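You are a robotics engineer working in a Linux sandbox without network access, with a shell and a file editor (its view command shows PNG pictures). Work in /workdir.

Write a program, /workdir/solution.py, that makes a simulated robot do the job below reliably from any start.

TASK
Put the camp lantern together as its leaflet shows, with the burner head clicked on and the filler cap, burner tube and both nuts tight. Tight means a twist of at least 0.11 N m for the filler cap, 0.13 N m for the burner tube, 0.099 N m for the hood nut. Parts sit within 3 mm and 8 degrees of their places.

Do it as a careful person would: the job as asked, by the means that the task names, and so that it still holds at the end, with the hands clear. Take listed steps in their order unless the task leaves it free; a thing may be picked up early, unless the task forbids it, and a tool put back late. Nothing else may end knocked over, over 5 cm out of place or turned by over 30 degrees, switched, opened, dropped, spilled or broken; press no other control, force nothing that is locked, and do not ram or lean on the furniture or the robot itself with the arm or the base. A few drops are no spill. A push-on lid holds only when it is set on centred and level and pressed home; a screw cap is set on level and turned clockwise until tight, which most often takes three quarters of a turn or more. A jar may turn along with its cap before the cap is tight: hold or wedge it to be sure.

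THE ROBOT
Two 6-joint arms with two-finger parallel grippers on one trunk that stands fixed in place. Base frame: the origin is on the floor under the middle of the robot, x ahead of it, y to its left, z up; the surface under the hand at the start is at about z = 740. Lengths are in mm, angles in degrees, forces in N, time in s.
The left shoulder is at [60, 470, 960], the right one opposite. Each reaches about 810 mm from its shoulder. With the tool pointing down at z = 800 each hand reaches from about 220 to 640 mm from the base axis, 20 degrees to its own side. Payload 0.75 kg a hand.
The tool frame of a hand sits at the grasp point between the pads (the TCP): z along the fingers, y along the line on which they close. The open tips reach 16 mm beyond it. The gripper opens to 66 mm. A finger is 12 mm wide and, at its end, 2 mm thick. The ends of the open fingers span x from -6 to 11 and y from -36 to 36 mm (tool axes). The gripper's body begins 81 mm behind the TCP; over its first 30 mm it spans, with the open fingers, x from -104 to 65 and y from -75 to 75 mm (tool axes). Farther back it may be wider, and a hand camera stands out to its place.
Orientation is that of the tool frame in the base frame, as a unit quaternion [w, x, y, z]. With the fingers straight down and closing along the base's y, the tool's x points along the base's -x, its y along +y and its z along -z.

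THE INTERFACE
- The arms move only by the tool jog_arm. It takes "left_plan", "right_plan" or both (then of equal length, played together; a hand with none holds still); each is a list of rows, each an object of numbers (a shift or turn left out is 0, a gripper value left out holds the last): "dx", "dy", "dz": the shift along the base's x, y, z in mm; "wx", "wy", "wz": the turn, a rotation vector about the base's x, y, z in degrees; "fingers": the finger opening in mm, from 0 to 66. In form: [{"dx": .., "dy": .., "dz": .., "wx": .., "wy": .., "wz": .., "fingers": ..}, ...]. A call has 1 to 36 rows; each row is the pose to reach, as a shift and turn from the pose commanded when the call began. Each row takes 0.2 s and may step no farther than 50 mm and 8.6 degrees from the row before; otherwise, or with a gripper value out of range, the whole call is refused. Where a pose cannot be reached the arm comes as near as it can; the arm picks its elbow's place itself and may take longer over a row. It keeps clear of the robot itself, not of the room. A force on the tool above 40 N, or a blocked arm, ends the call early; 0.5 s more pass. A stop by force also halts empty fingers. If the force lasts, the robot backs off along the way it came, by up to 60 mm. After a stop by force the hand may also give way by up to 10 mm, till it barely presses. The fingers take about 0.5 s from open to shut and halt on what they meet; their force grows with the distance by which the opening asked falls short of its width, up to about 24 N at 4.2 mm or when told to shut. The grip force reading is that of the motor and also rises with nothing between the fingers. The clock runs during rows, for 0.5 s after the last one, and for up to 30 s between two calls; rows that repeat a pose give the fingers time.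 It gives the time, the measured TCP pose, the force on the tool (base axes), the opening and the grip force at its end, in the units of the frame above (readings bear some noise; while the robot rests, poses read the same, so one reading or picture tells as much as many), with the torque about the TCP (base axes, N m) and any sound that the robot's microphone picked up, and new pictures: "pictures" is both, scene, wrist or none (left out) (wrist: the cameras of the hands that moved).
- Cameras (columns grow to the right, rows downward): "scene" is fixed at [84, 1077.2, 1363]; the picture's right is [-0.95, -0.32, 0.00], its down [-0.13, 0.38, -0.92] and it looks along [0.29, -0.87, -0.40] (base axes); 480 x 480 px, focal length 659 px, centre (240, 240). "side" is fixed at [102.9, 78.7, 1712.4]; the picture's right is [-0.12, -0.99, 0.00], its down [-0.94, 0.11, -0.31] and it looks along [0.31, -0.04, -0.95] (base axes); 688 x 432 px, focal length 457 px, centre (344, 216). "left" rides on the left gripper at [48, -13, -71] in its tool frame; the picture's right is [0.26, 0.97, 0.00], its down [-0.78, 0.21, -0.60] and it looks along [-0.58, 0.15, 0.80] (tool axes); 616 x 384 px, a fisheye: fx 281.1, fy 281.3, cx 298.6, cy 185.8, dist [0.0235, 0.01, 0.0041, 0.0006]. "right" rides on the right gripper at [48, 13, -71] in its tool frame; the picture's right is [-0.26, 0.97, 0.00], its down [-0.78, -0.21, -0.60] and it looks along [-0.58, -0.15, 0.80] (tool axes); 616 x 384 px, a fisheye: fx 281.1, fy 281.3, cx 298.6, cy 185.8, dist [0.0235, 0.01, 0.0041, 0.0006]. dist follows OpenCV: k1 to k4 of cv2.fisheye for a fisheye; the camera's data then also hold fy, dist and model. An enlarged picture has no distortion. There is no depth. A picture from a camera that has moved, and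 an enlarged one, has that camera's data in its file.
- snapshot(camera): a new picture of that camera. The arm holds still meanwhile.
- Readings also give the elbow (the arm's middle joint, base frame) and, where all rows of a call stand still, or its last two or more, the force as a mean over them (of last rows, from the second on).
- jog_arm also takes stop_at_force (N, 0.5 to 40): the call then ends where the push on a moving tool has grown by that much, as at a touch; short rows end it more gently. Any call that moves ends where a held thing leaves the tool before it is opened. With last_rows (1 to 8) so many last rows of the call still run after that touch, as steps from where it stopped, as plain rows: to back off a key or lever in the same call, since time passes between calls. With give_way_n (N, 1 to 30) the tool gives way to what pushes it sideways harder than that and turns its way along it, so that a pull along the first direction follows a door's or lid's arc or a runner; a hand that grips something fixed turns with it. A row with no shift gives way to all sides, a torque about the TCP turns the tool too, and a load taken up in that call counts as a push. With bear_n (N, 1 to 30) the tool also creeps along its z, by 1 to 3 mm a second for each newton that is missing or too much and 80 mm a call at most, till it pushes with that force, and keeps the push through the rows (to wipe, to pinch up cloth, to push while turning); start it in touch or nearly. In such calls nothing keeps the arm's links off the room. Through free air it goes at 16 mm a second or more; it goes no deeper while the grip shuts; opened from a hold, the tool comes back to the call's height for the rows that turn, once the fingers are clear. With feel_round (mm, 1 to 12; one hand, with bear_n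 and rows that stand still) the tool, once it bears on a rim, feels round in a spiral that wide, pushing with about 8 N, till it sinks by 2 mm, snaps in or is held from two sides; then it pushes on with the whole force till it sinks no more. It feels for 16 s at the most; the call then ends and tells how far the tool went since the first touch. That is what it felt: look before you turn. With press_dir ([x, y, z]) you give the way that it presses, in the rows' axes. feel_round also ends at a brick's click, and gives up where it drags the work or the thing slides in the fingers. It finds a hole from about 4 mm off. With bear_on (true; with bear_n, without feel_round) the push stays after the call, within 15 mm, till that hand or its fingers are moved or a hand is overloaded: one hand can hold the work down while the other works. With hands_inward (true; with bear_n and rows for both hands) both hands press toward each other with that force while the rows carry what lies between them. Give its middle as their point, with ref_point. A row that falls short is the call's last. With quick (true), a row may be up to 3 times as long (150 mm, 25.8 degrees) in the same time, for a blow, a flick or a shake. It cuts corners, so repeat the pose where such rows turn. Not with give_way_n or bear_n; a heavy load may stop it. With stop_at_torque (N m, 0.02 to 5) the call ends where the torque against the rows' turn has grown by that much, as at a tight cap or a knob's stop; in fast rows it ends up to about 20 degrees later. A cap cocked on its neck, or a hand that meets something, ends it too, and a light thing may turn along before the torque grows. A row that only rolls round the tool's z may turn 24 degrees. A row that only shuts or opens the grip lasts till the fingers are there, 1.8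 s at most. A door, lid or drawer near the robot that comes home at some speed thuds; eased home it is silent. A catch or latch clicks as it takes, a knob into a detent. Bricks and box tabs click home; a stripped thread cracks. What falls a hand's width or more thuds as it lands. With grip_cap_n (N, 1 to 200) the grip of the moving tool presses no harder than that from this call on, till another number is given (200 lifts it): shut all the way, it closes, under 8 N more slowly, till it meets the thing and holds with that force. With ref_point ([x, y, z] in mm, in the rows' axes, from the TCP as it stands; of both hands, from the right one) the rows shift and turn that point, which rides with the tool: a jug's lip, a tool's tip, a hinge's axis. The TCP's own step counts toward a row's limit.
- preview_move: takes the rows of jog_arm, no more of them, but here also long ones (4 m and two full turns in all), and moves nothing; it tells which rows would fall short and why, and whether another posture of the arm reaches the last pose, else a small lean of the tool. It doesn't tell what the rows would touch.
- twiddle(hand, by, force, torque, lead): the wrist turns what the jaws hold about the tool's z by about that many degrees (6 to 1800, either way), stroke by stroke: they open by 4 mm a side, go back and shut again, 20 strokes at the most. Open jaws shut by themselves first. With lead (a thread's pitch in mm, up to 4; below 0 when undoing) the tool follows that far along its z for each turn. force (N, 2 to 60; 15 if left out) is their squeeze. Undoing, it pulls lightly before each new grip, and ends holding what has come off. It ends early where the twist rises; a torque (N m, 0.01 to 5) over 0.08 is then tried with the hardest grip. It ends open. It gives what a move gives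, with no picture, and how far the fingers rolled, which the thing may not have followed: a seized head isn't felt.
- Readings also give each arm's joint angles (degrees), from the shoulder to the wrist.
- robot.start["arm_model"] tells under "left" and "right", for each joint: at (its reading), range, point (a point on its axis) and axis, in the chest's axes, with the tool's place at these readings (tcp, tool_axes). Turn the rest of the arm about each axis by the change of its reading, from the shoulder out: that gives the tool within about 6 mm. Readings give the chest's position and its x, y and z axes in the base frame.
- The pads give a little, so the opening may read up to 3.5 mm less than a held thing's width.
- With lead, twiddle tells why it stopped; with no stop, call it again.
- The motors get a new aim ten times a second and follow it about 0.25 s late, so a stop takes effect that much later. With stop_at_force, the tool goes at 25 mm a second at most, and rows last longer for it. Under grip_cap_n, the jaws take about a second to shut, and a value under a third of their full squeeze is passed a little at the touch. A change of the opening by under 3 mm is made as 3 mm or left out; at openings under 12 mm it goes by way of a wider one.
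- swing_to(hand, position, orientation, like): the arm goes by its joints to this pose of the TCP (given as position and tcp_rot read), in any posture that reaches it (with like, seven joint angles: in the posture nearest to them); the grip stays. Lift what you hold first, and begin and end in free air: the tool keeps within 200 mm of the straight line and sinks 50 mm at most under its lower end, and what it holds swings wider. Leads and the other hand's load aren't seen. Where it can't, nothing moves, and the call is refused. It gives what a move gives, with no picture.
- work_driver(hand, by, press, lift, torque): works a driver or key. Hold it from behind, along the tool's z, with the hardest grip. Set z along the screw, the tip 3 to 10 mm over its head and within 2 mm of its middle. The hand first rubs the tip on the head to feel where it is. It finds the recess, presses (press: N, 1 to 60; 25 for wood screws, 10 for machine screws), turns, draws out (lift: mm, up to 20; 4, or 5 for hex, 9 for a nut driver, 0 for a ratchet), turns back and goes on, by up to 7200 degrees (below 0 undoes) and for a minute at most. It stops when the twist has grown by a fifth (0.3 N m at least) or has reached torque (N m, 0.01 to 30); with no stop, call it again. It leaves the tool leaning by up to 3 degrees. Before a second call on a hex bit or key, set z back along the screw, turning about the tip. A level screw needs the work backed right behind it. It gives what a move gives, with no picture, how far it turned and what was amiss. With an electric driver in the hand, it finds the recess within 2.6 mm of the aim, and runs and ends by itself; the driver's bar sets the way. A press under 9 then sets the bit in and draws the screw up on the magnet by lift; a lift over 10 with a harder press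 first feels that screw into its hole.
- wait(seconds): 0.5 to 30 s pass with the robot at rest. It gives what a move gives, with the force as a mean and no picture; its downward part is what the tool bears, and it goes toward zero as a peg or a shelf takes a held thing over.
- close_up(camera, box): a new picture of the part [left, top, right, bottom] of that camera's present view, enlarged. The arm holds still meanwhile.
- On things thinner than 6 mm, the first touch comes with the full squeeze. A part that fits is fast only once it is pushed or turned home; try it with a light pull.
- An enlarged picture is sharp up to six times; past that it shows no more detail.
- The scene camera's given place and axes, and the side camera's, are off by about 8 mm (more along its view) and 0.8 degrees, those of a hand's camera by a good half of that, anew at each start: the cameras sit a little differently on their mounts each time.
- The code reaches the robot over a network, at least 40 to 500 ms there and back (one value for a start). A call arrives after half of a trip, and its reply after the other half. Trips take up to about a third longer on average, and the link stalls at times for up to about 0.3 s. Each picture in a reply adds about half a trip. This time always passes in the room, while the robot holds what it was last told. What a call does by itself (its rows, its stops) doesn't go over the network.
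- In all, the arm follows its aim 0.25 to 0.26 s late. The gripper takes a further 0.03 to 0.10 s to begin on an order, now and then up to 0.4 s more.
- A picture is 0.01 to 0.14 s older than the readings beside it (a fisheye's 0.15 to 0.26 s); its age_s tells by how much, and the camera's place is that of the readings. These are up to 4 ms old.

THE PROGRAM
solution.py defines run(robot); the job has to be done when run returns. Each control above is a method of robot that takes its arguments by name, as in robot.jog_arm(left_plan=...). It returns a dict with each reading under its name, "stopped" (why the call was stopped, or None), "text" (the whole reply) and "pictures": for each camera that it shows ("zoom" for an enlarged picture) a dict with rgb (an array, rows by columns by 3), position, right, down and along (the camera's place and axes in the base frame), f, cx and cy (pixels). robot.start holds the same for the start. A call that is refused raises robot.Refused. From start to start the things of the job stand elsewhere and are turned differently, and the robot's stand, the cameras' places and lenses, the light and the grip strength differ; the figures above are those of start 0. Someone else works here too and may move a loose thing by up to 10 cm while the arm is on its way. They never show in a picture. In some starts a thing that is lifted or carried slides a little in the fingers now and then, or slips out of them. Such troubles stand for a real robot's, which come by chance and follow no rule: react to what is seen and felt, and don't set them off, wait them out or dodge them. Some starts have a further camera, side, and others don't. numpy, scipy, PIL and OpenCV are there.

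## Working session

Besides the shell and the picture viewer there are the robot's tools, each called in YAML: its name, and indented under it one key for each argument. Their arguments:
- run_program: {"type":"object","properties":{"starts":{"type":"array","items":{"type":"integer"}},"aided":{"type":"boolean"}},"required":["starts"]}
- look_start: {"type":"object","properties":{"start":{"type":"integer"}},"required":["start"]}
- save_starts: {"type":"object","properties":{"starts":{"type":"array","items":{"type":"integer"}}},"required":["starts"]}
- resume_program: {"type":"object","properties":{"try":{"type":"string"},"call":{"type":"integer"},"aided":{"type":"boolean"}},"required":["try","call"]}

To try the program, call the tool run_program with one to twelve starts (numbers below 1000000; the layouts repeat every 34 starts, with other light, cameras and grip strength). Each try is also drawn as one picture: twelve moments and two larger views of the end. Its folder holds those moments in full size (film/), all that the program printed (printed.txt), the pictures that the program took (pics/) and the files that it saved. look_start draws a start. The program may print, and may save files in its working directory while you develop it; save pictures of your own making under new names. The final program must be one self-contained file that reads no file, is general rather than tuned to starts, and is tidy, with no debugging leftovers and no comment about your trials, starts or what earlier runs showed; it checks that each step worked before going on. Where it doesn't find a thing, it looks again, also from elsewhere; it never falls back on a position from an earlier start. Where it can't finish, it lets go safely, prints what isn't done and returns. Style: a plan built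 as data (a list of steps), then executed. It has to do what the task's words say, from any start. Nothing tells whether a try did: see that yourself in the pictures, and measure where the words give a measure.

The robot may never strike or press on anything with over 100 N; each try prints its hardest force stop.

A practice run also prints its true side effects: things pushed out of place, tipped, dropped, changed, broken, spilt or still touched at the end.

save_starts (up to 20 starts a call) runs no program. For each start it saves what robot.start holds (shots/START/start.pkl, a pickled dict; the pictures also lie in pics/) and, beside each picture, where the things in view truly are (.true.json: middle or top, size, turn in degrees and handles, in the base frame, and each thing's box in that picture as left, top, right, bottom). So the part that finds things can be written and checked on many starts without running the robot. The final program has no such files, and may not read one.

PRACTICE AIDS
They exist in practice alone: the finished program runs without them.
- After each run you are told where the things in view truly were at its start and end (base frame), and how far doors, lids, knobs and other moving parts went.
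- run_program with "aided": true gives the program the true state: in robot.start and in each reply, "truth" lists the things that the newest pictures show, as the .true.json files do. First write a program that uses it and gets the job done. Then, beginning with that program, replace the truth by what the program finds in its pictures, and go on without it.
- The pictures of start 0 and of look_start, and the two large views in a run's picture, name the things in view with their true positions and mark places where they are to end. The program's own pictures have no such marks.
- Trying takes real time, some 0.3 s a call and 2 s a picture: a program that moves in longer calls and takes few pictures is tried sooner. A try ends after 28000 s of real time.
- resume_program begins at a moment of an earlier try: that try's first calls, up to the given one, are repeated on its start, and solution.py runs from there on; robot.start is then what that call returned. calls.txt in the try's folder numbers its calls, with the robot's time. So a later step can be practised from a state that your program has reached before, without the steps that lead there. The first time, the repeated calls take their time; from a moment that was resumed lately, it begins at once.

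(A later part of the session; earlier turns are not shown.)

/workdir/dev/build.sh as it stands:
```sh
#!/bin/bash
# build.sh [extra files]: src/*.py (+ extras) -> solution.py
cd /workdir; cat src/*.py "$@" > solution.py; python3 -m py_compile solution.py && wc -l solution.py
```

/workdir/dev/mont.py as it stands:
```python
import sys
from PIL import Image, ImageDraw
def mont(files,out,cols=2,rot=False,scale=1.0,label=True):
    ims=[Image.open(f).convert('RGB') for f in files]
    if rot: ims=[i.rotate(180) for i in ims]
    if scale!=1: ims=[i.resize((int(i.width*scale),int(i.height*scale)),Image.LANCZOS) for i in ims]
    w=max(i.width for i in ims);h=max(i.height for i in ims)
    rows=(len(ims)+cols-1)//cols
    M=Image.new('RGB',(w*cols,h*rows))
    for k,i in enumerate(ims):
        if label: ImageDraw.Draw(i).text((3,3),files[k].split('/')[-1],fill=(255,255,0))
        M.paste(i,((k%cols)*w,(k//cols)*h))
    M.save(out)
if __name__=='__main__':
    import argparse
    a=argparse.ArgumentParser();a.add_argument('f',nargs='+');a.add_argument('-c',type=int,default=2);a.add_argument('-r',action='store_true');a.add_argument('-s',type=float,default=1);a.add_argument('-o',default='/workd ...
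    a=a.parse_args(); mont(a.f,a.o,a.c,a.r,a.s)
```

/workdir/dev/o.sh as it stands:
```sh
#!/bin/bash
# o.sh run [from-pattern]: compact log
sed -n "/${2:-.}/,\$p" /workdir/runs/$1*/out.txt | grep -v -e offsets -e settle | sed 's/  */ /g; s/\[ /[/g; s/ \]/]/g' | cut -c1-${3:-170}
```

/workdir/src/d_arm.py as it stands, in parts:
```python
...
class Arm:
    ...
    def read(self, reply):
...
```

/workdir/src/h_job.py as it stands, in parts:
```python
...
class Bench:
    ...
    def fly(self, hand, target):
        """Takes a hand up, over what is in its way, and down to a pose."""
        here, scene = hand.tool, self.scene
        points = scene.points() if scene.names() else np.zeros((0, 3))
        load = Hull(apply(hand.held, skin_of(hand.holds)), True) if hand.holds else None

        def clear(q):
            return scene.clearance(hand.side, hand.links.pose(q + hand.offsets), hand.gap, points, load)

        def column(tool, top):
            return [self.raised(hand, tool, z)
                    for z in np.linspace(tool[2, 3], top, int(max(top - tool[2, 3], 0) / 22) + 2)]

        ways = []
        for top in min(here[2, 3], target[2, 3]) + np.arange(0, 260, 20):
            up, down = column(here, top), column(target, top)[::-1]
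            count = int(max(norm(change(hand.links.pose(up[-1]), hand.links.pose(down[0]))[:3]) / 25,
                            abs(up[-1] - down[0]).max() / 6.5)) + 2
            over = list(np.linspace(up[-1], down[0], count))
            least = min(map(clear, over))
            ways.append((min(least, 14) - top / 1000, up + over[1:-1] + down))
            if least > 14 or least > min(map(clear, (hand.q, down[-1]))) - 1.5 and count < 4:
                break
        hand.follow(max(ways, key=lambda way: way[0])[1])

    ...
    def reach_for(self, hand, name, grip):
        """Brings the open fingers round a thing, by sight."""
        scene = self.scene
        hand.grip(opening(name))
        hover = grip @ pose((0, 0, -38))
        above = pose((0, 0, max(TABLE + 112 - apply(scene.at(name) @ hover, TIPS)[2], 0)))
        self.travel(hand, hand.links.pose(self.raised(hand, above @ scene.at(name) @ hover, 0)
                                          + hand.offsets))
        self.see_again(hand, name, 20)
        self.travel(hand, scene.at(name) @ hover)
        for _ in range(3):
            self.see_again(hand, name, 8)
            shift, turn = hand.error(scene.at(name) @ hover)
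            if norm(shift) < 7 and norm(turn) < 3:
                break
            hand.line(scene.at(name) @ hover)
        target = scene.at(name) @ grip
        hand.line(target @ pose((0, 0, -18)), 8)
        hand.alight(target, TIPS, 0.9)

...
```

run_program:
  starts: [1,23,4,0,12,8]

```text
start 1: the program ran to its end; ended at 151 s after 104 calls; force stops 0; side effects: lantern filler is still touched; picture: runs/035_start1/film.png
truly, at the start (base frame, mm): pump plunger middle [414.0, 252.0, 770.0], turned -123.0 degrees; slotted collar middle [618.0, 252.0, 754.0], turned -97.0 degrees; lantern frame middle [461.0, -133.0, 782.0], turned -63.0 degrees; hard mantle middle [558.0, 97.0, 754.0], turned -71.0 degrees; glass globe middle [596.0, -284.0, 774.0], turned -98.0 degrees; lantern hood middle [589.0, -169.0, 748.0], turned -103.0 degrees; filler cap middle [383.0, 203.0, 774.0], turned -123.0 degrees; burner tube middle [352.0, 154.0, 781.0], turned -123.0 degrees; burner head middle [416.0, 113.0, 774.0], turned -123.0 degrees; hood nut middle [478.0, 211.0, 777.0], turned -123.0 degrees; hood nut middle [447.0, 162.0, 777.0], turned -123.0 degrees; drilled parts block middle [415.0, 183.0, 757.0], turned -123.0 degrees; lantern tank middle [523.0, 0.0, 789.0], turned -90.0 degrees
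truly, at the end (base frame, mm): pump plunger middle [414.0, 252.0, 770.0], turned -123.0 degrees; slotted collar middle [618.0, 252.0, 754.0], turned -97.0 degrees; lantern frame middle [461.0, -133.0, 782.0], turned -63.0 degrees; hard mantle middle [558.0, 97.0, 754.0], turned -71.0 degrees; glass globe middle [596.0, -284.0, 774.0], turned -98.0 degrees; lantern hood middle [589.0, -169.0, 748.0], turned -103.0 degrees; filler cap middle [383.0, 204.0, 799.0], turned -123.0 degrees; burner tube middle [352.0, 154.0, 781.0], turned -123.0 degrees; burner head middle [416.0, 113.0, 774.0], turned -123.0 degrees; hood nut middle [478.0, 211.0, 777.0], turned -123.0 degrees; hood nut middle [447.0, 162.0, 777.0], turned -123.0 degrees; drilled parts block middle [415.0, 183.0, 757.0], turned -123.0 degrees; lantern tank middle [288.0, 39.0, 789.0], turned -111.0 degrees; friction plate middle [460.0, -438.0, 754.0], turned -76.0 degrees; long plate rest middle [460.0, -510.0, 746.0], turned -90.0 degrees; friction plate middle [460.0, -582.0, 754.0], turned -90.0 degrees
line 1409, in see_load
    found = fits[fits[1].share > fits[0].share + 0.03]
            ~~~~^^^^^^^^^^^^^^^^^^^^^^^^^^^^^^^^^^^^^^
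TypeError: list indices must be integers or slices, not numpy.bool

start 23: the program ran to its end; ended at 177 s after 99 calls; force stops 0; side effects: lantern filler is still touched; picture: runs/035_start23/film.png
truly, at the start (base frame, mm): pump plunger middle [482.0, 226.0, 770.0], turned -89.0 degrees; slotted collar middle [668.0, 239.0, 754.0], turned -80.0 degrees; lantern frame middle [480.0, -137.0, 782.0], turned -71.0 degrees; hard mantle middle [668.0, 116.0, 754.0], turned -68.0 degrees; glass globe middle [591.0, -295.0, 774.0], turned -62.0 degrees; lantern hood middle [621.0, -148.0, 748.0], turned -96.0 degrees; filler cap middle [483.0, 168.0, 774.0], turned -89.0 degrees; burner tube middle [484.0, 110.0, 781.0], turned -89.0 degrees; burner head middle [560.0, 112.0, 774.0], turned -89.0 degrees; hood nut middle [558.0, 228.0, 777.0], turned -89.0 degrees; hood nut middle [559.0, 170.0, 777.0], turned -89.0 degrees; drilled parts block middle [521.0, 169.0, 757.0], turned -89.0 degrees; lantern tank middle [523.0, 0.0, 789.0], turned -90.0 degrees
truly, at the end (base frame, mm): pump plunger middle [482.0, 226.0, 770.0], turned -89.0 degrees; slotted collar middle [668.0, 239.0, 754.0], turned -80.0 degrees; lantern frame middle [480.0, -137.0, 782.0], turned -71.0 degrees; hard mantle middle [668.0, 116.0, 754.0], turned -68.0 degrees; glass globe middle [591.0, -295.0, 774.0], turned -62.0 degrees; lantern hood middle [621.0, -148.0, 748.0], turned -96.0 degrees; filler cap middle [484.0, 168.0, 801.0], turned -89.0 degrees; burner tube middle [484.0, 110.0, 781.0], turned -89.0 degrees; burner head middle [560.0, 112.0, 774.0], turned -89.0 degrees; hood nut middle [558.0, 228.0, 777.0], turned -89.0 degrees; hood nut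 middle [559.0, 170.0, 777.0], turned -89.0 degrees; drilled parts block middle [521.0, 169.0, 757.0], turned -89.0 degrees; lantern tank middle [296.0, 37.0, 789.0], turned -111.0 degrees; friction plate middle [460.0, -438.0, 754.0], turned -76.0 degrees; long plate rest middle [460.0, -510.0, 746.0], turned -90.0 degrees; friction plate middle [460.0, -582.0, 754.0], turned -90.0 degrees
slide the tank within reach: out of reach
line 1409, in see_load
    found = fits[fits[1].share > fits[0].share + 0.03]
            ~~~~^^^^^^^^^^^^^^^^^^^^^^^^^^^^^^^^^^^^^^
TypeError: list indices must be integers or slices, not numpy.bool

start 4: the program ran to its end; ended at 97 s after 70 calls; force stops 0; side effects: lantern frame is still touched; picture: runs/035_start4/film.png
truly, at the start (base frame, mm): pump plunger middle [468.0, 253.0, 770.0], turned -87.0 degrees; slotted collar middle [647.0, 252.0, 754.0], turned -99.0 degrees; lantern frame middle [376.0, -31.0, 782.0], turned -89.0 degrees; hard mantle middle [639.0, 89.0, 754.0], turned -65.0 degrees; glass globe middle [470.0, -167.0, 774.0], turned -124.0 degrees; lantern hood middle [600.0, -214.0, 748.0], turned -108.0 degrees; filler cap middle [471.0, 195.0, 774.0], turned -87.0 degrees; burner tube middle [475.0, 137.0, 781.0], turned -87.0 degrees; burner head middle [550.0, 142.0, 774.0], turned -87.0 degrees; hood nut middle [543.0, 257.0, 777.0], turned -87.0 degrees; hood nut middle [547.0, 199.0, 777.0], turned -87.0 degrees; lantern tank middle [523.0, 0.0, 789.0], turned -90.0 degrees; drilled parts block middle [509.0, 197.0, 757.0], turned -87.0 degrees
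truly, at the end (base frame, mm): pump plunger middle [468.0, 253.0, 770.0], turned -87.0 degrees; slotted collar middle [647.0, 252.0, 754.0], turned -99.0 degrees; lantern frame middle [377.0, -31.0, 805.0], turned -90.0 degrees; hard mantle middle [639.0, 89.0, 754.0], turned -65.0 degrees; glass globe middle [470.0, -167.0, 774.0], turned -124.0 degrees; lantern hood middle [600.0, -214.0, 748.0], turned -108.0 degrees; filler cap middle [471.0, 195.0, 774.0], turned -87.0 degrees; burner tube middle [475.0, 137.0, 781.0], turned -87.0 degrees; burner head middle [550.0, 142.0, 774.0], turned -87.0 degrees; hood nut middle [543.0, 257.0, 777.0], turned -87.0 degrees; hood nut middle [547.0, 199.0, 777.0], turned -87.0 degrees; lantern tank middle [523.0, 0.0, 789.0], turned -90.0 degrees; drilled parts block middle [509.0, 197.0, 757.0], turned -87.0 degrees; friction plate middle [460.0, -438.0, 754.0], turned -76.0 degrees; lantern leaflet middle [811.0, -14.0, 873.0], turned -89.0 degrees
line 1409, in see_load
    found = fits[fits[1].share > fits[0].share + 0.03]
            ~~~~^^^^^^^^^^^^^^^^^^^^^^^^^^^^^^^^^^^^^^
TypeError: list indices must be integers or slices, not numpy.bool

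start 0: the program ran to its end; ended at 181 s after 104 calls; force stops 0; side effects: lantern filler is still touched; picture: runs/035_start0/film.png
truly, at the start (base frame, mm): pump plunger middle [328.0, 154.0, 770.0], turned -85.0 degrees; slotted collar middle [589.0, 296.0, 754.0], turned -55.0 degrees; lantern frame middle [396.0, -55.0, 782.0], turned -89.0 degrees; hard mantle middle [624.0, 165.0, 754.0], turned -100.0 degrees; glass globe middle [542.0, -259.0, 774.0], turned -75.0 degrees; lantern hood middle [575.0, -118.0, 748.0], turned -76.0 degrees; filler cap middle [333.0, 96.0, 774.0], turned -85.0 degrees; burner tube middle [338.0, 38.0, 781.0], turned -85.0 degrees; burner head middle [414.0, 44.0, 774.0], turned -85.0 degrees; hood nut middle [404.0, 160.0, 777.0], turned -85.0 degrees; hood nut middle [409.0, 102.0, 777.0], turned -85.0 degrees; drilled parts block middle [371.0, 99.0, 757.0], turned -85.0 degrees; lantern tank middle [523.0, 50.0, 789.0], turned -90.0 degrees
truly, at the end (base frame, mm): pump plunger middle [328.0, 154.0, 770.0], turned -85.0 degrees; slotted collar middle [589.0, 296.0, 754.0], turned -55.0 degrees; lantern frame middle [396.0, -55.0, 782.0], turned -89.0 degrees; hard mantle middle [624.0, 165.0, 754.0], turned -100.0 degrees; glass globe middle [542.0, -259.0, 774.0], turned -75.0 degrees; lantern hood middle [575.0, -118.0, 748.0], turned -76.0 degrees; filler cap middle [334.0, 97.0, 800.0], turned -85.0 degrees; burner tube middle [338.0, 38.0, 781.0], turned -85.0 degrees; burner head middle [414.0, 44.0, 774.0], turned -85.0 degrees; hood nut middle [404.0, 160.0, 777.0], turned -85.0 degrees; hood nut middle [409.0, 102.0, 777.0], turned -85.0 degrees; drilled parts block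 middle [371.0, 99.0, 757.0], turned -85.0 degrees; lantern tank middle [475.0, 255.0, 789.0], turned -110.0 degrees; friction plate middle [460.0, -388.0, 754.0], turned -76.0 degrees; long plate rest middle [460.0, -460.0, 746.0], turned -90.0 degrees; friction plate middle [460.0, -532.0, 754.0], turned -90.0 degrees
line 1409, in see_load
    found = fits[fits[1].share > fits[0].share + 0.03]
            ~~~~^^^^^^^^^^^^^^^^^^^^^^^^^^^^^^^^^^^^^^
TypeError: list indices must be integers or slices, not numpy.bool

start 12: the program ran to its end; ended at 130 s after 94 calls; force stops 0; side effects: lantern filler is still touched; picture: runs/035_start12/film.png
truly, at the start (base frame, mm): pump plunger middle [505.0, 297.0, 770.0], turned -97.0 degrees; slotted collar middle [674.0, 284.0, 754.0], turned -74.0 degrees; lantern frame middle [547.0, -97.0, 782.0], turned -83.0 degrees; hard mantle middle [690.0, 108.0, 754.0], turned -75.0 degrees; glass globe middle [444.0, -176.0, 774.0], turned -71.0 degrees; lantern hood middle [682.0, -143.0, 748.0], turned -88.0 degrees; filler cap middle [497.0, 239.0, 774.0], turned -97.0 degrees; burner tube middle [490.0, 182.0, 781.0], turned -97.0 degrees; burner head middle [565.0, 172.0, 774.0], turned -97.0 degrees; hood nut middle [580.0, 287.0, 777.0], turned -97.0 degrees; hood nut middle [572.0, 230.0, 777.0], turned -97.0 degrees; lantern tank middle [573.0, 50.0, 789.0], turned -90.0 degrees; drilled parts block middle [535.0, 234.0, 757.0], turned -97.0 degrees
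truly, at the end (base frame, mm): pump plunger middle [505.0, 297.0, 770.0], turned -97.0 degrees; slotted collar middle [674.0, 284.0, 754.0], turned -74.0 degrees; lantern frame middle [547.0, -97.0, 782.0], turned -83.0 degrees; hard mantle middle [690.0, 108.0, 754.0], turned -75.0 degrees; glass globe middle [444.0, -176.0, 774.0], turned -71.0 degrees; lantern hood middle [682.0, -143.0, 748.0], turned -88.0 degrees; filler cap middle [495.0, 239.0, 798.0], turned -98.0 degrees; burner tube middle [490.0, 182.0, 781.0], turned -97.0 degrees; burner head middle [565.0, 172.0, 774.0], turned -97.0 degrees; hood nut middle [580.0, 287.0, 777.0], turned -97.0 degrees; hood nut middle [572.0, 230.0, 777.0], turned -97.0 degrees; drilled parts block middle [535.0, 234.0, 757.0], turned -97.0 degrees; lantern tank middle [298.0, 49.0, 789.0], turned -110.0 degrees; friction plate middle [510.0, -388.0, 754.0], turned -76.0 degrees; long plate rest middle [510.0, -460.0, 746.0], turned -90.0 degrees; lantern leaflet middle [851.0, 83.0, 873.0], turned -89.0 degrees
line 1409, in see_load
    found = fits[fits[1].share > fits[0].share + 0.03]
            ~~~~^^^^^^^^^^^^^^^^^^^^^^^^^^^^^^^^^^^^^^
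TypeError: list indices must be integers or slices, not numpy.bool

start 8: the program ran to its end; ended at 152 s after 110 calls; force stops 0; side effects: lantern filler is still touched; picture: runs/035_start8/film.png
truly, at the start (base frame, mm): pump plunger middle [402.0, 301.0, 770.0], turned -106.0 degrees; slotted collar middle [687.0, 277.0, 754.0], turned -65.0 degrees; lantern frame middle [364.0, -49.0, 782.0], turned -106.0 degrees; hard mantle middle [543.0, 140.0, 754.0], turned -64.0 degrees; glass globe middle [502.0, -97.0, 774.0], turned -59.0 degrees; lantern hood middle [615.0, -130.0, 748.0], turned -102.0 degrees; filler cap middle [386.0, 246.0, 774.0], turned -106.0 degrees; burner tube middle [369.0, 190.0, 781.0], turned -106.0 degrees; burner head middle [442.0, 169.0, 774.0], turned -106.0 degrees; hood nut middle [475.0, 280.0, 777.0], turned -106.0 degrees; hood nut middle [458.0, 224.0, 777.0], turned -106.0 degrees; lantern tank middle [523.0, 50.0, 789.0], turned -90.0 degrees; drilled parts block middle [422.0, 235.0, 757.0], turned -106.0 degrees; friction plate middle [460.0, -388.0, 754.0], turned -76.0 degrees
truly, at the end (base frame, mm): pump plunger middle [402.0, 301.0, 770.0], turned -106.0 degrees; slotted collar middle [687.0, 277.0, 754.0], turned -65.0 degrees; lantern frame middle [364.0, -49.0, 782.0], turned -106.0 degrees; hard mantle middle [543.0, 140.0, 754.0], turned -64.0 degrees; glass globe middle [502.0, -97.0, 774.0], turned -59.0 degrees; lantern hood middle [615.0, -130.0, 748.0], turned -102.0 degrees; filler cap middle [387.0, 247.0, 800.0], turned -106.0 degrees; burner tube middle [369.0, 190.0, 781.0], turned -106.0 degrees; burner head middle [442.0, 169.0, 774.0], turned -106.0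 degrees; hood nut middle [475.0, 280.0, 777.0], turned -106.0 degrees; hood nut middle [458.0, 224.0, 777.0], turned -106.0 degrees; drilled parts block middle [422.0, 235.0, 757.0], turned -106.0 degrees; lantern tank middle [285.0, 73.0, 789.0], turned -109.0 degrees; friction plate middle [460.0, -388.0, 754.0], turned -76.0 degrees; long plate rest middle [460.0, -460.0, 746.0], turned -90.0 degrees; friction plate middle [460.0, -532.0, 754.0], turned -90.0 degrees
line 1409, in see_load
    found = fits[fits[1].share > fits[0].share + 0.03]
            ~~~~^^^^^^^^^^^^^^^^^^^^^^^^^^^^^^^^^^^^^^
TypeError: list indices must be integers or slices, not numpy.bool
```

```bash
cd /workdir; python3 - <<'E'
import re
p='src/h_job.py'; s=open(p).read()
s=s.replace("found = fits[fits[1].share > fits[0].share + 0.03]","found = fits[1] if fits[1].share > fits[0].share + 0.03 else fits[0]")
open(p,'w').write(s)
E
dev/o.sh 035_start23 '=== slide' 150 | head -60
```

```text
[28 37s] ========= slide the tank within reach
[28 37s] CHECKPOINT slide
[29 39s] grip 32 -> 31.9 0.1
[33 50s] look tank share 0.80 n 801 at [529.61 -10.21 731.71] 0.6 step [3.79 -5.75 -8.39 -3.49 1.14 2.52]
[36 55s] look tank share 0.83 n 922 at [530.24 1.74 739.9] 0.7 step [0.33 -0.07 -0.1 -0.03 0.06 0.]
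[39 62s] alight [-0.7 0. -0.7] [-0.1 -0.2 0.1]
[40 63s] grip 0 -> 17.8 33.3
[42 68s] grip 32 -> 31.6 0.1
[45 71s] look tank share 0.86 n 757 at [388.48 13.74 738.1] 5.1 step [0.3 5.88 -1.9 -0.18 0.48 17.98]
[46 74s] grip 32 -> 31.9 0.1
[50 86s] look tank share 0.77 n 656 at [393.43 0.71 746.85] 1.3 step [3.94 -14.89 6.84 -1.22 -0.05 -3.06]
[53 91s] look tank share 0.75 n 720 at [391.79 -19.1 739.83] 0.6 step [-0.92 -20.22 -0.17 -0.01 -0. -1.79]
[56 96s] look tank share 0.76 n 699 at [389.4 -40.47 739.75] -2.4 step [-2.44 -21.59 -0.25 0.02 -0.01 -3.04]
[56 96s] TROUBLE Trouble('out of reach') | line < reach_for < slide < slide_tank < carry_out
[56 96s] left None gap 31.5 at [390.15 -18.2 850.98]
[59 100s] grip 41.3 -> 40.6 0.1
[61 105s] grip 32 -> 31.6 0.1
[65 117s] look tank share 0.75 n 751 at [388.4 -45.81 741.79] -1.8 step [-1.39 -5.09 1.79 -0.42 -0.31 0.56]
[68 122s] look tank share 0.79 n 915 at [389.25 -44.38 739.9] -1.5 step [-0.03 0.27 -0.1 -0.03 -0.01 -0.05]
[71 128s] alight [0.2 0.3 1.] [-0. -0.2 0.2]
[72 130s] grip 0 -> 15.8 32.7
[74 134s] grip 32 -> 31.5 0.0
[77 138s] look tank share 0.80 n 758 at [307.72 39.44 739.76] -21.0 step [2.04 7.53 -0.24 -0.04 -0.02 -0.85]
[77 138s] ========= screw on the filler cap
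[77 138s] CHECKPOINT cap
[77 138s] take cap left lean 0 at [483.35 168.74]
[78 141s] grip 39.7 -> 38.5 0.1
[82 152s] look block share 0.75 n 532 at [523.47 168.26 740.48] 0.1 step [2.17 0.03 0.48 -0.04 0.19 0.88]
[84 155s] look cap share 0.75 n 325 at [485.97 168.03 766.85] 0.1 step [0.31 -0.13 -0.15 -0.01 -0.02 0.]
[87 159s] look block share 0.73 n 568 at [523.85 168.37 740.15] 0.1 step [0.2 0.16 0.15 -0.01 0.01 -0.]
[89 162s] look cap share 0.77 n 316 at [486.03 168.16 766.92] 0.1 step [-0.26 0.05 -0.08 -0.01 -0. 0.]
[95 171s] alight [-0.4 -0.1 -0.2] [0.2 0.1 -0.2]
[96 172s] grip 0 -> 22.9 33.3
[99 176s] Traceback (most recent call last):
 File "solution.py", line 1852, in run
 if 'BLOB' not in globals(): return _run(robot)
 ~~~~^^^^^^^
 File "solution.py", line 1739, in run
 if not carry_out(job, *step):
 ~~~~~~~~~^^^^^^^^^^^^
 File "solution.py", line 1835, in carry_out
 return _carry(job,title,actions,*thing)
 File "solution.py", line 1728, in carry_out
 action(job, *thing)
 ~~~~~~^^^^^^^^^^^^^
 File "solution.py", line 1540, in fetch
 self.take(choice[0], name, choice[1])
 ~~~~~~~~~^^^^^^^^^^^^^^^^^^^^^^^^^^^^
 File "solution.py", line 1846, in _take2
 def _take2(s,h,n,g): log('take',n,h.side,'lean %.0f'%(180-tilt_of(g)),'at',s.scene.at(n)[:2,3]); _take(s,h,n,g)
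 ~~~~~^^^^^^^^^
 File "solution.py", line 1393, in take
 self.see_load(hand)
 ~~~~~~~~~~~~~^^^^^^
 File "solution.py", line 1778, in f
 r=old(self,*a,**k); after(self,r,*a,**k); return r
 File "solution.py", line 1409, in see_load
 found = fits[fits[1].share > fits[0].share + 0.03]
 ~~~~^^^^^^^^^^^^^^^^^^^^^^^^^^^^^^^^^^^^^^
TypeError: list indices must be integers or slices, not numpy.bool
```

```bash
cd /workdir; ls runs/035_start23/*.jpg | head -30; cd runs/035_start23; python3 ../../dev/mont.py v0045* v0050* v0053* v0056* v0065* -c 3 -s 0.7; grep -A12 -e '^--- 4[6-9]' -e '^--- 5[0-5]' replies.txt | grep -e '^---' -e left_position -e left_contact -e time | paste - - - - | cut -c1-200
```

```text
runs/035_start23/v0012_tank.jpg
runs/035_start23/v0014_block.jpg
runs/035_start23/v0016_hood.jpg
runs/035_start23/v0018_frame.jpg
runs/035_start23/v0020_collar.jpg
runs/035_start23/v0022_mantle.jpg
runs/035_start23/v0024_globe.jpg
runs/035_start23/v0026_globe.jpg
runs/035_start23/v0028_globe.jpg
runs/035_start23/v0033_tank.jpg
runs/035_start23/v0036_tank.jpg
runs/035_start23/v0045_tank.jpg
runs/035_start23/v0050_tank.jpg
runs/035_start23/v0053_tank.jpg
runs/035_start23/v0056_tank.jpg
runs/035_start23/v0056_trouble.jpg
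runs/035_start23/v0065_tank.jpg
runs/035_start23/v0068_tank.jpg
runs/035_start23/v0077_tank.jpg
runs/035_start23/v0082_block.jpg
runs/035_start23/v0084_cap.jpg
runs/035_start23/v0087_block.jpg
runs/035_start23/v0089_cap.jpg
--- 46 jog_arm {'left_plan': 3}	time: 74.5	left_position: [270.6, 378.8, 1016.4]	left_contact_force: [-0.6, 0.6, -2.6]
--- 47 jog_arm {'right_plan': 23}	time: 80.0	left_position: [270.7, 378.8, 1016.5]	left_contact_force: [-0.9, -0.6, -1.8]
--- 48 jog_arm {'left_plan': 22}	time: 85.2	left_position: [392.0, 26.8, 850.6]	left_contact_force: [-7.6, 16.2, 10.6]
--- 49 wait {'seconds': 0.5}	time: 86.5	left_position: [392.0, 26.6, 850.6]	left_contact_force: [-8.1, 14.4, 10.1]
--- 50 close_up {'camera': 'left', 'box': [137, 0, 416, 279]}	1.73 times; it has an f, cx and cy of its own	--- 51 jog_arm {'left_plan': 7}	time: 90.0
left_position: [392.2, 7.1, 850.3]	left_contact_force: [-2.1, 11.2, 5.1]	--- 52 wait {'seconds': 0.5}	time: 91.3
left_position: [392.2, 6.9, 850.2]	left_contact_force: [-1.6, 9.2, 6.1]	--- 53 close_up {'camera': 'left', 'box': [164, 0, 409, 245]}	2.02 times; it has an f, cx and cy of its own
--- 54 jog_arm {'left_plan': 3}	time: 94.1	left_position: [390.8, -14.6, 849.9]	left_contact_force: [-7.7, 16.9, 1.6]
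--- 55 wait {'seconds': 0.5}	time: 95.5	left_position: [390.7, -14.8, 850.0]	left_contact_force: [-5.9, 14.9, 1.6]
```

View /workdir/dev/m.png

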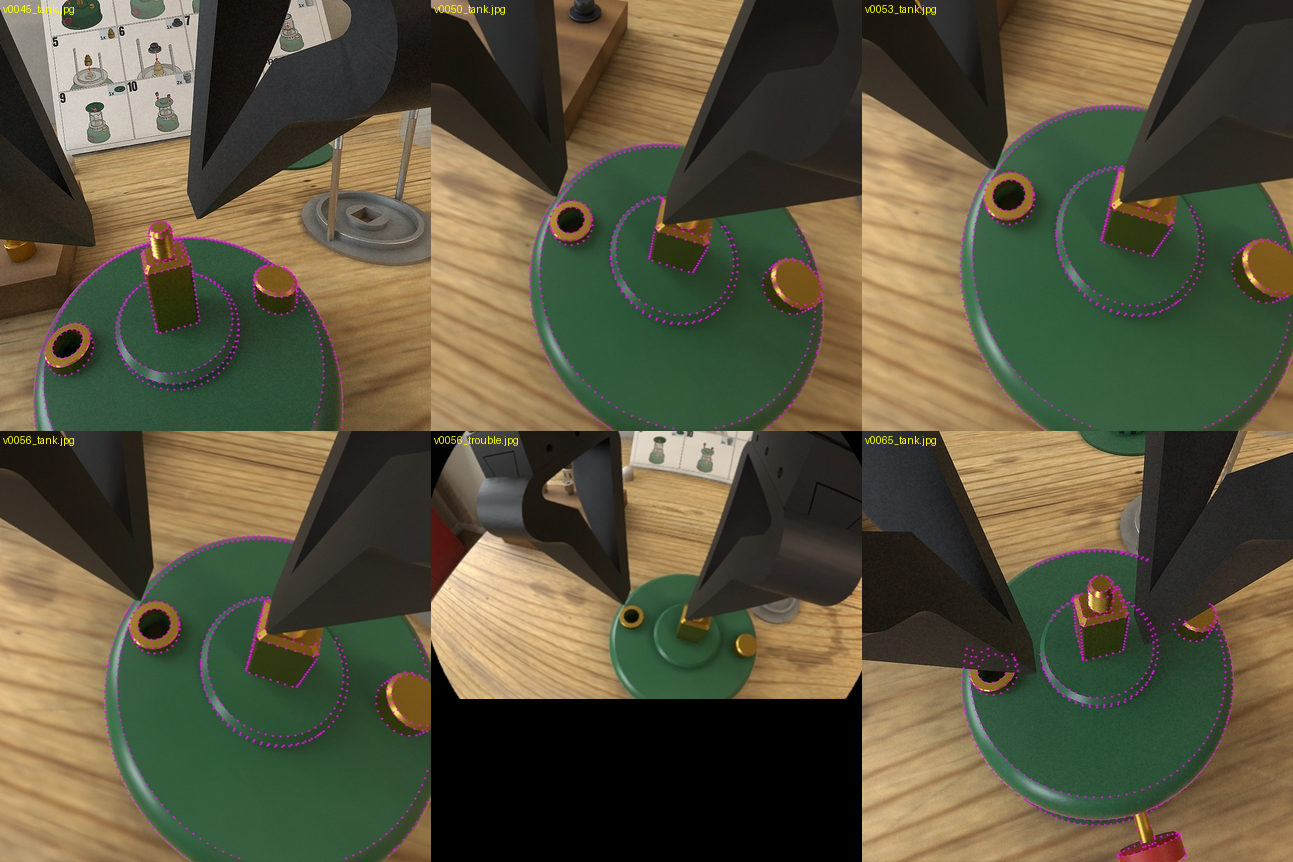

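```bash
cd /workdir; python3 - <<'E'
p='src/h_job.py'; s=open(p).read()
s=s.replace("TABLE + 112 - apply","TABLE + 135 - apply")
s=s.replace("ways.append((min(least, 14) - top / 1000","ways.append((min(least, 22) - top / 1000").replace("if least > 14 or least >","if least > 22 or least >")
open(p,'w').write(s)
E
dev/build.sh dev/debug.py
```

```text
1858 solution.py
```

run_program:
  starts: [1,23,4,0]

```text
start 1: the program ran to its end; ended at 418 s after 275 calls; force stops 0; side effects: none; picture: runs/036_start1/film.png
truly, at the start (base frame, mm): pump plunger middle [414.0, 252.0, 770.0], turned -123.0 degrees; slotted collar middle [618.0, 252.0, 754.0], turned -97.0 degrees; lantern frame middle [461.0, -133.0, 782.0], turned -63.0 degrees; hard mantle middle [558.0, 97.0, 754.0], turned -71.0 degrees; glass globe middle [596.0, -284.0, 774.0], turned -98.0 degrees; lantern hood middle [589.0, -169.0, 748.0], turned -103.0 degrees; filler cap middle [383.0, 203.0, 774.0], turned -123.0 degrees; burner tube middle [352.0, 154.0, 781.0], turned -123.0 degrees; burner head middle [416.0, 113.0, 774.0], turned -123.0 degrees; hood nut middle [478.0, 211.0, 777.0], turned -123.0 degrees; hood nut middle [447.0, 162.0, 777.0], turned -123.0 degrees; drilled parts block middle [415.0, 183.0, 757.0], turned -123.0 degrees; lantern tank middle [523.0, 0.0, 789.0], turned -90.0 degrees
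truly, at the end (base frame, mm): pump plunger middle [414.0, 252.0, 770.0], turned -123.0 degrees; slotted collar middle [618.0, 252.0, 754.0], turned -97.0 degrees; lantern frame middle [461.0, -133.0, 782.0], turned -63.0 degrees; hard mantle middle [558.0, 97.0, 754.0], turned -71.0 degrees; glass globe middle [596.0, -284.0, 774.0], turned -98.0 degrees; lantern hood middle [589.0, -169.0, 748.0], turned -103.0 degrees; filler cap middle [295.0, 1.0, 800.0], turned 85.0 degrees; burner tube middle [352.0, 154.0, 781.0], turned -123.0 degrees; burner head middle [416.0, 113.0, 774.0], turned -123.0 degrees; hood nut middle [478.0, 211.0, 777.0], turned -123.0 degrees; hood nut middle [447.0, 162.0, 777.0], turned -123.0 degrees; lantern tank middle [336.0, 4.0, 789.0], turned 175.0 degrees; drilled parts block middle [415.0, 183.0, 757.0], turned -123.0 degrees; friction plate middle [460.0, -438.0, 754.0], turned -76.0 degrees; long plate rest middle [460.0, -510.0, 746.0], turned -90.0 degrees; friction plate middle [460.0, -582.0, 754.0], turned -90.0 degrees
screw on the filler cap: tank
n self.names(*without)])
                            ~~~~~~~^^^^^^
  File "solution.py", line 997, in at
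    return self.loose[base] @ self.on(base, name)
           ~~~~~~~~~~^^^^^^
KeyError: 'tank'

start 23: the program ran to its end; ended at 2000 s after 1251 calls; force stops 0; side effects: lantern tube is still touched; lantern frame is still touched; picture: runs/036_start23/film.png
truly, at the start (base frame, mm): pump plunger middle [482.0, 226.0, 770.0], turned -89.0 degrees; slotted collar middle [668.0, 239.0, 754.0], turned -80.0 degrees; lantern frame middle [480.0, -137.0, 782.0], turned -71.0 degrees; hard mantle middle [668.0, 116.0, 754.0], turned -68.0 degrees; glass globe middle [591.0, -295.0, 774.0], turned -62.0 degrees; lantern hood middle [621.0, -148.0, 748.0], turned -96.0 degrees; filler cap middle [483.0, 168.0, 774.0], turned -89.0 degrees; burner tube middle [484.0, 110.0, 781.0], turned -89.0 degrees; burner head middle [560.0, 112.0, 774.0], turned -89.0 degrees; hood nut middle [558.0, 228.0, 777.0], turned -89.0 degrees; hood nut middle [559.0, 170.0, 777.0], turned -89.0 degrees; drilled parts block middle [521.0, 169.0, 757.0], turned -89.0 degrees; lantern tank middle [523.0, 0.0, 789.0], turned -90.0 degrees
truly, at the end (base frame, mm): pump plunger middle [307.0, 52.0, 797.0], turned 42.0 degrees; slotted collar middle [318.0, 93.0, 816.0], turned -148.0 degrees; lantern frame middle [321.0, 92.0, 873.0], turned 80.0 degrees; hard mantle middle [668.0, 116.0, 754.0], turned -68.0 degrees; glass globe middle [591.0, -295.0, 774.0], turned -62.0 degrees; lantern hood middle [621.0, -148.0, 748.0], turned -96.0 degrees; filler cap middle [327.0, 132.0, 809.0], turned 17.0 degrees; burner tube middle [320.0, 92.0, 852.0], turned -20.0 degrees; burner head middle [560.0, 112.0, 774.0], turned -89.0 degrees; hood nut middle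 [557.0, 228.0, 777.0], turned -89.0 degrees; hood nut middle [559.0, 170.0, 777.0], turned -89.0 degrees; lantern tank middle [324.0, 90.0, 799.0], turned 77.0 degrees; drilled parts block middle [521.0, 169.0, 757.0], turned -89.0 degrees; friction plate middle [460.0, -438.0, 754.0], turned -76.0 degrees; long plate rest middle [460.0, -510.0, 746.0], turned -90.0 degrees; friction plate middle [460.0, -582.0, 754.0], turned -90.0 degrees
screw on the burner tube: stopped in row 4 (left hand): the held thing left the tool; the commanded pose is now the measured one
screw on the burner tube: the fingers closed to 24 mm on the tube
screw on the burner tube: stopped in row 4 (left hand): the held thing left the tool; the commanded pose is now the measured one
screw on the burner tube: the fingers closed to 25 mm on the tube
Not done: screw on the burner tube; click on the burner head; put on the mantle; put on the globe; put on the hood; screw on the first nut; screw on the second nut
^^^^^^^^^^^^^^^^^^
  File "solution.py", line 696, in send
    raise Trouble(stopped)
<run_path>.Trouble: stopped in row 8 (left hand): the arm was blocked; the commanded pose is now the measured one

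start 4: the program ran to its end; ended at 534 s after 364 calls; force stops 0; side effects: none; picture: runs/036_start4/film.png
truly, at the start (base frame, mm): pump plunger middle [468.0, 253.0, 770.0], turned -87.0 degrees; slotted collar middle [647.0, 252.0, 754.0], turned -99.0 degrees; lantern frame middle [376.0, -31.0, 782.0], turned -89.0 degrees; hard mantle middle [639.0, 89.0, 754.0], turned -65.0 degrees; glass globe middle [470.0, -167.0, 774.0], turned -124.0 degrees; lantern hood middle [600.0, -214.0, 748.0], turned -108.0 degrees; filler cap middle [471.0, 195.0, 774.0], turned -87.0 degrees; burner tube middle [475.0, 137.0, 781.0], turned -87.0 degrees; burner head middle [550.0, 142.0, 774.0], turned -87.0 degrees; hood nut middle [543.0, 257.0, 777.0], turned -87.0 degrees; hood nut middle [547.0, 199.0, 777.0], turned -87.0 degrees; lantern tank middle [523.0, 0.0, 789.0], turned -90.0 degrees; drilled parts block middle [509.0, 197.0, 757.0], turned -87.0 degrees
truly, at the end (base frame, mm): pump plunger middle [468.0, 253.0, 770.0], turned -87.0 degrees; slotted collar middle [647.0, 252.0, 754.0], turned -99.0 degrees; lantern frame middle [335.0, -122.0, 782.0], turned -110.0 degrees; hard mantle middle [639.0, 89.0, 754.0], turned -65.0 degrees; glass globe middle [470.0, -167.0, 774.0], turned -124.0 degrees; lantern hood middle [600.0, -214.0, 748.0], turned -108.0 degrees; filler cap middle [277.0, 41.0, 800.0], turned 172.0 degrees; burner tube middle [475.0, 137.0, 781.0], turned -87.0 degrees; burner head middle [550.0, 142.0, 774.0], turned -87.0 degrees; hood nut middle [543.0, 257.0, 777.0], turned -87.0 degrees; hood nut middle [547.0, 199.0, 777.0], turned -87.0 degrees; lantern tank middle [308.0, 68.0, 789.0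], turned -148.0 degrees; drilled parts block middle [509.0, 197.0, 757.0], turned -87.0 degrees; friction plate middle [460.0, -438.0, 754.0], turned -76.0 degrees; long plate rest middle [460.0, -510.0, 746.0], turned -90.0 degrees; friction plate middle [460.0, -582.0, 754.0], turned -90.0 degrees
screw on the filler cap: tank
n self.names(*without)])
                            ~~~~~~~^^^^^^
  File "solution.py", line 997, in at
    return self.loose[base] @ self.on(base, name)
           ~~~~~~~~~~^^^^^^
KeyError: 'tank'

start 0: the program ran to its end; ended at 496 s after 267 calls; force stops 0; side effects: none; picture: runs/036_start0/film.png
truly, at the start (base frame, mm): pump plunger middle [328.0, 154.0, 770.0], turned -85.0 degrees; slotted collar middle [589.0, 296.0, 754.0], turned -55.0 degrees; lantern frame middle [396.0, -55.0, 782.0], turned -89.0 degrees; hard mantle middle [624.0, 165.0, 754.0], turned -100.0 degrees; glass globe middle [542.0, -259.0, 774.0], turned -75.0 degrees; lantern hood middle [575.0, -118.0, 748.0], turned -76.0 degrees; filler cap middle [333.0, 96.0, 774.0], turned -85.0 degrees; burner tube middle [338.0, 38.0, 781.0], turned -85.0 degrees; burner head middle [414.0, 44.0, 774.0], turned -85.0 degrees; hood nut middle [404.0, 160.0, 777.0], turned -85.0 degrees; hood nut middle [409.0, 102.0, 777.0], turned -85.0 degrees; drilled parts block middle [371.0, 99.0, 757.0], turned -85.0 degrees; lantern tank middle [523.0, 50.0, 789.0], turned -90.0 degrees
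truly, at the end (base frame, mm): pump plunger middle [328.0, 154.0, 770.0], turned -85.0 degrees; slotted collar middle [589.0, 296.0, 754.0], turned -55.0 degrees; lantern frame middle [396.0, -55.0, 782.0], turned -89.0 degrees; hard mantle middle [624.0, 165.0, 754.0], turned -100.0 degrees; glass globe middle [542.0, -259.0, 774.0], turned -75.0 degrees; lantern hood middle [575.0, -118.0, 748.0], turned -76.0 degrees; filler cap middle [468.0, 216.0, 800.0], turned 175.0 degrees; burner tube middle [338.0, 38.0, 781.0], turned -85.0 degrees; burner head middle [414.0, 44.0, 774.0], turned -85.0 degrees; hood nut middle [404.0, 160.0, 777.0], turned -85.0 degrees; hood nut middle [409.0, 102.0, 777.0], turned -85.0 degrees; lantern tank middle [498.0, 245.0, 789.0], turned -145.0 degrees; drilled parts block middle [371.0, 99.0, 757.0], turned -85.0 degrees; friction plate middle [460.0, -388.0, 754.0], turned -76.0 degrees; long plate rest middle [460.0, -460.0, 746.0], turned -90.0 degrees; friction plate middle [460.0, -532.0, 754.0], turned -90.0 degrees
screw on the filler cap: tank
n self.names(*without)])
                            ~~~~~~~^^^^^^
  File "solution.py", line 997, in at
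    return self.loose[base] @ self.on(base, name)
           ~~~~~~~~~~^^^^^^
KeyError: 'tank'
```

```bash
cd /workdir; for s in 1 23 4 0; do echo "## $s"; grep -e ==== -e TROUBLE -e SEAT -e Error -e END -e SOUND -e MOVED runs/036_start$s/out.txt | sed 's/  */ /g; s/\[ /[/g; s/ \]/]/g; s/=========/=/' | cut -c1-150; done
```

```text
## 1
[0 0s] = find the parts
[44 56s] = slide the tank within reach
[77 112s] = screw on the filler cap
[271 412s] TROUBLE Lost('tank') | see_again < regrip < screw < carry_out
KeyError: 'tank'
[275 418s] END
## 23
[0 0s] = find the parts
[40 54s] = slide the tank within reach
[73 117s] = screw on the filler cap
[346 559s] SEAT cap [0.38 -0.06 -0.83] tilt [-0.21 -0.04] yaw -0.0 share 0.76
[346 559s] = put in the pump plunger
[395 633s] SEAT plunger [-0.13 0.61 0.17] tilt [-0.71 -0.81] yaw -40.0 share 0.71
[395 633s] = put on the collar
[442 709s] SEAT collar [0.44 -0.29 -0.18] tilt [0.08 0.24] yaw 120.0 share 0.95
[442 709s] = put on the frame
[529 836s] SEAT frame [-0.25 -0.6 -0.01] tilt [0.33 0.11] yaw -3.1 share 0.84
[529 836s] = screw on the burner tube
[1070 1701s] TROUBLE Trouble('stopped in row 4 (left hand): the held thing left the tool; the commanded pose is now the measured one') | send < follow
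[1183 1893s] TROUBLE Trouble('the fingers closed to 24 mm on the tube') | close_on < regrip < screw < carry_out
[1228 1963s] TROUBLE Trouble('stopped in row 4 (left hand): the held thing left the tool; the commanded pose is now the measured one') | send < follow
[1251 2000s] END
## 4
[0 0s] = find the parts
[58 73s] = slide the tank within reach
[93 124s] MOVED frame right [340. -120.]
[144 206s] = screw on the filler cap
[360 528s] TROUBLE Lost('tank') | see_again < regrip < screw < carry_out
KeyError: 'tank'
[364 534s] END
## 0
[0 0s] = find the parts
[52 84s] = slide the tank within reach
[84 146s] = screw on the filler cap
[263 488s] TROUBLE Lost('tank') | see_again < regrip < screw < carry_out
KeyError: 'tank'
[267 496s] END
```

```bash
cd /workdir; for s in 1 4 0 23; do echo "## $s"; dev/o.sh 036_start$s '=== screw on the filler' 120 | sed '/put in the pump/,$d' | grep -e turned -e stopped -e 'look tank' -e untracked| tail -22 | sed 's/^\[\([0-9]*\) [0-9]*s\]/\1/; s/step.*//; s/share//' ; done
```

```text
## 1
161 turned 287 twist 0.03 lag 0.85 Fz 4.9 tips [-1.05 0.46 3.]
165 look tank  0.73 n 830 at [291.31 31.22 739.99] -20.9 
170 turned 376 twist 0.06 lag 0.78 Fz 6.0 tips [-0.65 -0.55 2.51]
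174 look tank  0.73 n 814 at [291.45 31.28 739.98] -20.5 
184 turned 465 twist 0.13 lag 0.74 Fz 9.9 tips [-0.26 -0.03 1.97]
188 look tank  0.74 n 800 at [291.33 31.04 739.92] -20.5 
195 turned 555 twist 0.01 lag 0.63 Fz 3.0 tips [-0.47 0.09 2.29]
199 look tank  0.75 n 804 at [291.15 31.28 739.89] -21.1 
208 turned 644 twist 0.06 lag 0.65 Fz 2.8 tips [-0.57 -0.81 3.61]
212 look tank  0.73 n 812 at [291.4 30.73 739.85] -20.7 
216 turned 734 twist 0.09 lag 0.69 Fz 6.1 tips [-0.7 -0.28 2.74]
220 look tank  0.74 n 795 at [291.73 31.22 740.01] -20.7 
226 turned 822 twist 0.08 lag 1.32 Fz 6.1 tips [-0.91 -0.36 2.93]
230 look tank  0.74 n 813 at [291.34 31.21 740.] -20.6 
234 turned 912 twist 0.12 lag 0.81 Fz 8.6 tips [-0.8 -0.47 2.27]
238 look tank  0.75 n 762 at [291.54 31.41 740.06] -20.6 
244 turned 1001 twist 0.05 lag 0.57 Fz 10.2 tips [-1.56 -0.7 3.5]
248 look tank  0.76 n 819 at [291.45 31.7 740.07] -20.5 
253 turned 1089 twist 0.23 lag 1.61 Fz 6.2 tips [3.5 1.15 2.23]
257 look tank  0.76 n 821 at [304.49 29.63 740.02] -35.4 
267 turned 1178 twist 0.24 lag 1.27 Fz 5.2 tips [2. 1.88 3.28]
271 look tank  0.25 n 792 at [309.8 30.65 740.04] -34.7 
## 4
316 stopped jog_arm stopped in row 10 (left hand): the torque grew by the amount asked; the commanded pose is now
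316 turned 822 twist -0.03 lag 0.00 Fz -0.1 tips [-0.71 0.56 4.86]
320 look tank  0.77 n 707 at [289.52 69.58 740.04] -18.0 
322 turned 0 twist 0.00 lag 0.20 Fz 8.5 tips [0.45 -1.59 3.77]
323 turned 0 twist 0.05 lag 0.25 Fz 9.5 tips [0.42 -1.71 3.66]
324 turned 0 twist 0.12 lag 0.54 Fz 11.4 tips [0.22 -1.78 3.67]
325 turned 0 twist 0.04 lag 0.27 Fz 8.7 tips [0.33 -2.12 3.76]
326 turned 0 twist 0.08 lag 0.65 Fz 8.1 tips [0.22 -2.15 3.67]
327 turned 0 twist 0.03 lag 0.74 Fz 9.1 tips [-0.06 -2.17 3.68]
328 turned 0 twist 0.03 lag 0.20 Fz 11.0 tips [-0.15 -2.25 3.6]
328 turned 857 twist 0.03 lag 0.20 Fz 11.0 tips [-0.15 -2.25 3.72]
331 untracked aim off [0. 0.09 0.52 -0.52 -0.76 0.1] sag [0.05 -1.54 0.1 0.34 -0.43 0.69]
332 untracked aim off [0.16 -0.23 0.27 -0.03 -0.59 -0.11] sag [0.05 -1.54 0.1 0.34 -0.43 0.69]
340 turned 947 twist 0.05 lag 0.61 Fz 6.0 tips [-0.01 0.78 3.27]
344 look tank  0.77 n 694 at [289.46 70. 739.89] -18.0 
347 turned 1036 twist 0.05 lag 0.42 Fz 6.2 tips [-1.09 0.02 1.73]
351 look tank  0.78 n 681 at [289.42 71.08 739.89] -18.4 
352 untracked aim off [-0.02 0.48 -0.5 0.19 0.12 0.04] sag [0.05 -1.54 0.1 0.34 -0.43 0.69]
353 untracked aim off [0. -0.13 0.45 -0.14 -0.16 0.22] sag [0.05 -1.54 0.1 0.34 -0.43 0.69]
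356 turned 1125 twist 0.33 lag 1.26 Fz 6.8 tips [1.07 1.77 5.01]
360 look tank  0.31 n 714 at [289.05 76.84 740.02] -18.3 
364 untracked aim off [0. -0.38 0.32 0. -0.14 0.] sag [0.05 -1.54 0.1 0.34 -0.43 0.69]
## 0
195 turned 506 twist 0.08 lag 0.38 Fz 12.8 tips [-0.16 -0.12 1.26]
198 untracked aim off [0.16 0.06 -0.06 -0.13 -0.05 0.41] sag [-0.16 -0.71 -0.91 0.09 0.02 -0.26]
199 untracked aim off [0.07 0.39 0.02 0. -0. 0.03] sag [-0.16 -0.71 -0.91 0.09 0.02 -0.26]
203 turned 595 twist 0.06 lag 0.77 Fz 3.0 tips [-1.14 -0.15 0.96]
207 look tank  0.81 n 684 at [480.65 248.93 739.84] -22.1 
208 untracked aim off [-0.1 -0.14 0.18 -0.12 0.01 -0.16] sag [-0.16 -0.71 -0.91 0.09 0.02 -0.26]
209 untracked aim off [0.14 -0.11 0.14 -0.02 -0.31 0.05] sag [-0.16 -0.71 -0.91 0.09 0.02 -0.26]
215 turned 685 twist -0.02 lag 0.28 Fz 7.1 tips [0.02 -0.44 0.47]
219 look tank  0.79 n 665 at [481.34 248.79 740.] -21.7 
220 untracked aim off [-0. -0.06 -0.2 0. 0.19 -0.12] sag [-0.16 -0.71 -0.91 0.09 0.02 -0.26]
221 untracked aim off [0. 0.23 0.02 0. -0.2 -0.18] sag [-0.16 -0.71 -0.91 0.09 0.02 -0.26]
223 turned 775 twist 0.03 lag 0.06 Fz 6.2 tips [-0.9 0.16 4.79]
227 look tank  0.79 n 698 at [481.27 248.77 739.92] -21.5 
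230 turned 865 twist 0.03 lag -0.13 Fz 4.3 tips [-0.89 -0.05 2.04]
234 look tank  0.78 n 668 at [481.55 248.88 740.05] -21.5 
235 untracked aim off [0. -0.22 0.02 0.24 -0.33 -0.28] sag [-0.16 -0.71 -0.91 0.09 0.02 -0.26]
238 turned 955 twist 0.05 lag 0.72 Fz 3.8 tips [-2.06 -0.57 4.48]
242 look tank  0.78 n 700 at [481.32 248.83 739.93] -21.8 
249 turned 1044 twist 0.06 lag 0.83 Fz 2.3 tips [-2.07 -0.15 1.94]
253 look tank  0.78 n 691 at [480.34 250.11 739.97] -22.6 
259 turned 1133 twist 0.25 lag 1.00 Fz 2.1 tips [-0.68 1.63 1.2]
263 look tank  0.32 n 741 at [489.17 248.86 739.93] -32.5 
## 23
300 turned 0 twist 0.05 lag 1.43 Fz 12.5 tips [0.49 -0.94 2.46]
301 turned 0 twist 0.08 lag 1.39 Fz 8.5 tips [0.39 -1.03 2.35]
302 turned 0 twist 0.03 lag 1.47 Fz 12.3 tips [0.17 -0.97 2.25]
303 turned 0 twist 0.05 lag 1.47 Fz 13.2 tips [0.06 -1.01 2.15]
304 turned 0 twist 0.03 lag 1.30 Fz 9.3 tips [-0.03 -1.14 2.14]
304 turned 951 twist 0.03 lag 1.30 Fz 9.3 tips [-0.03 -1.14 2.27]
307 untracked aim off [-0.35 -0.26 0.88 0.91 -1.39 -1.1] sag [0.13 -1.28 -0.75 0.84 0.93 -0.54]
308 untracked aim off [0.1 0.26 0.05 -0.26 0.43 -0.3] sag [0.13 -1.28 -0.75 0.84 0.93 -0.54]
313 turned 1041 twist 0.04 lag -0.04 Fz 1.1 tips [-0.31 1.47 4.23]
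317 look tank  0.73 n 698 at [304.13 59.03 739.99] -16.8 
322 stopped jog_arm stopped in row 7 (left hand): the torque grew by the amount asked; the commanded pose is now 
322 turned 1078 twist -0.04 lag 0.00 Fz 3.0 tips [-0.99 -0.2 4.16]
326 look tank  0.77 n 691 at [304.01 59.3 740.06] -17.1 
334 turned 0 twist 0.09 lag 1.48 Fz 8.8 tips [2.13 1.66 1.47]
335 turned 0 twist 0.12 lag 1.74 Fz 8.3 tips [1.96 1.49 1.36]
336 turned 0 twist 0.17 lag 1.93 Fz 8.4 tips [1.64 1.44 1.25]
337 turned 0 twist 0.13 lag 2.02 Fz 8.8 tips [1.11 1.27 1.17]
338 turned 0 twist 0.21 lag 2.42 Fz 7.7 tips [0.89 1.25 1.16]
339 turned 0 twist 0.21 lag 2.10 Fz 8.3 tips [0.57 1.18 1.05]
340 turned 0 twist 0.32 lag 2.52 Fz 8.6 tips [0.48 0.93 0.16]
342 untracked aim off [-0.01 0.04 0.15 0.44 0.65 -1.07] sag [0. -1.49 -0.38 0.76 0.57 -0.9]
344 look tank  0.63 n 584 at [304.4 62.27 739.81] -17.0 
```

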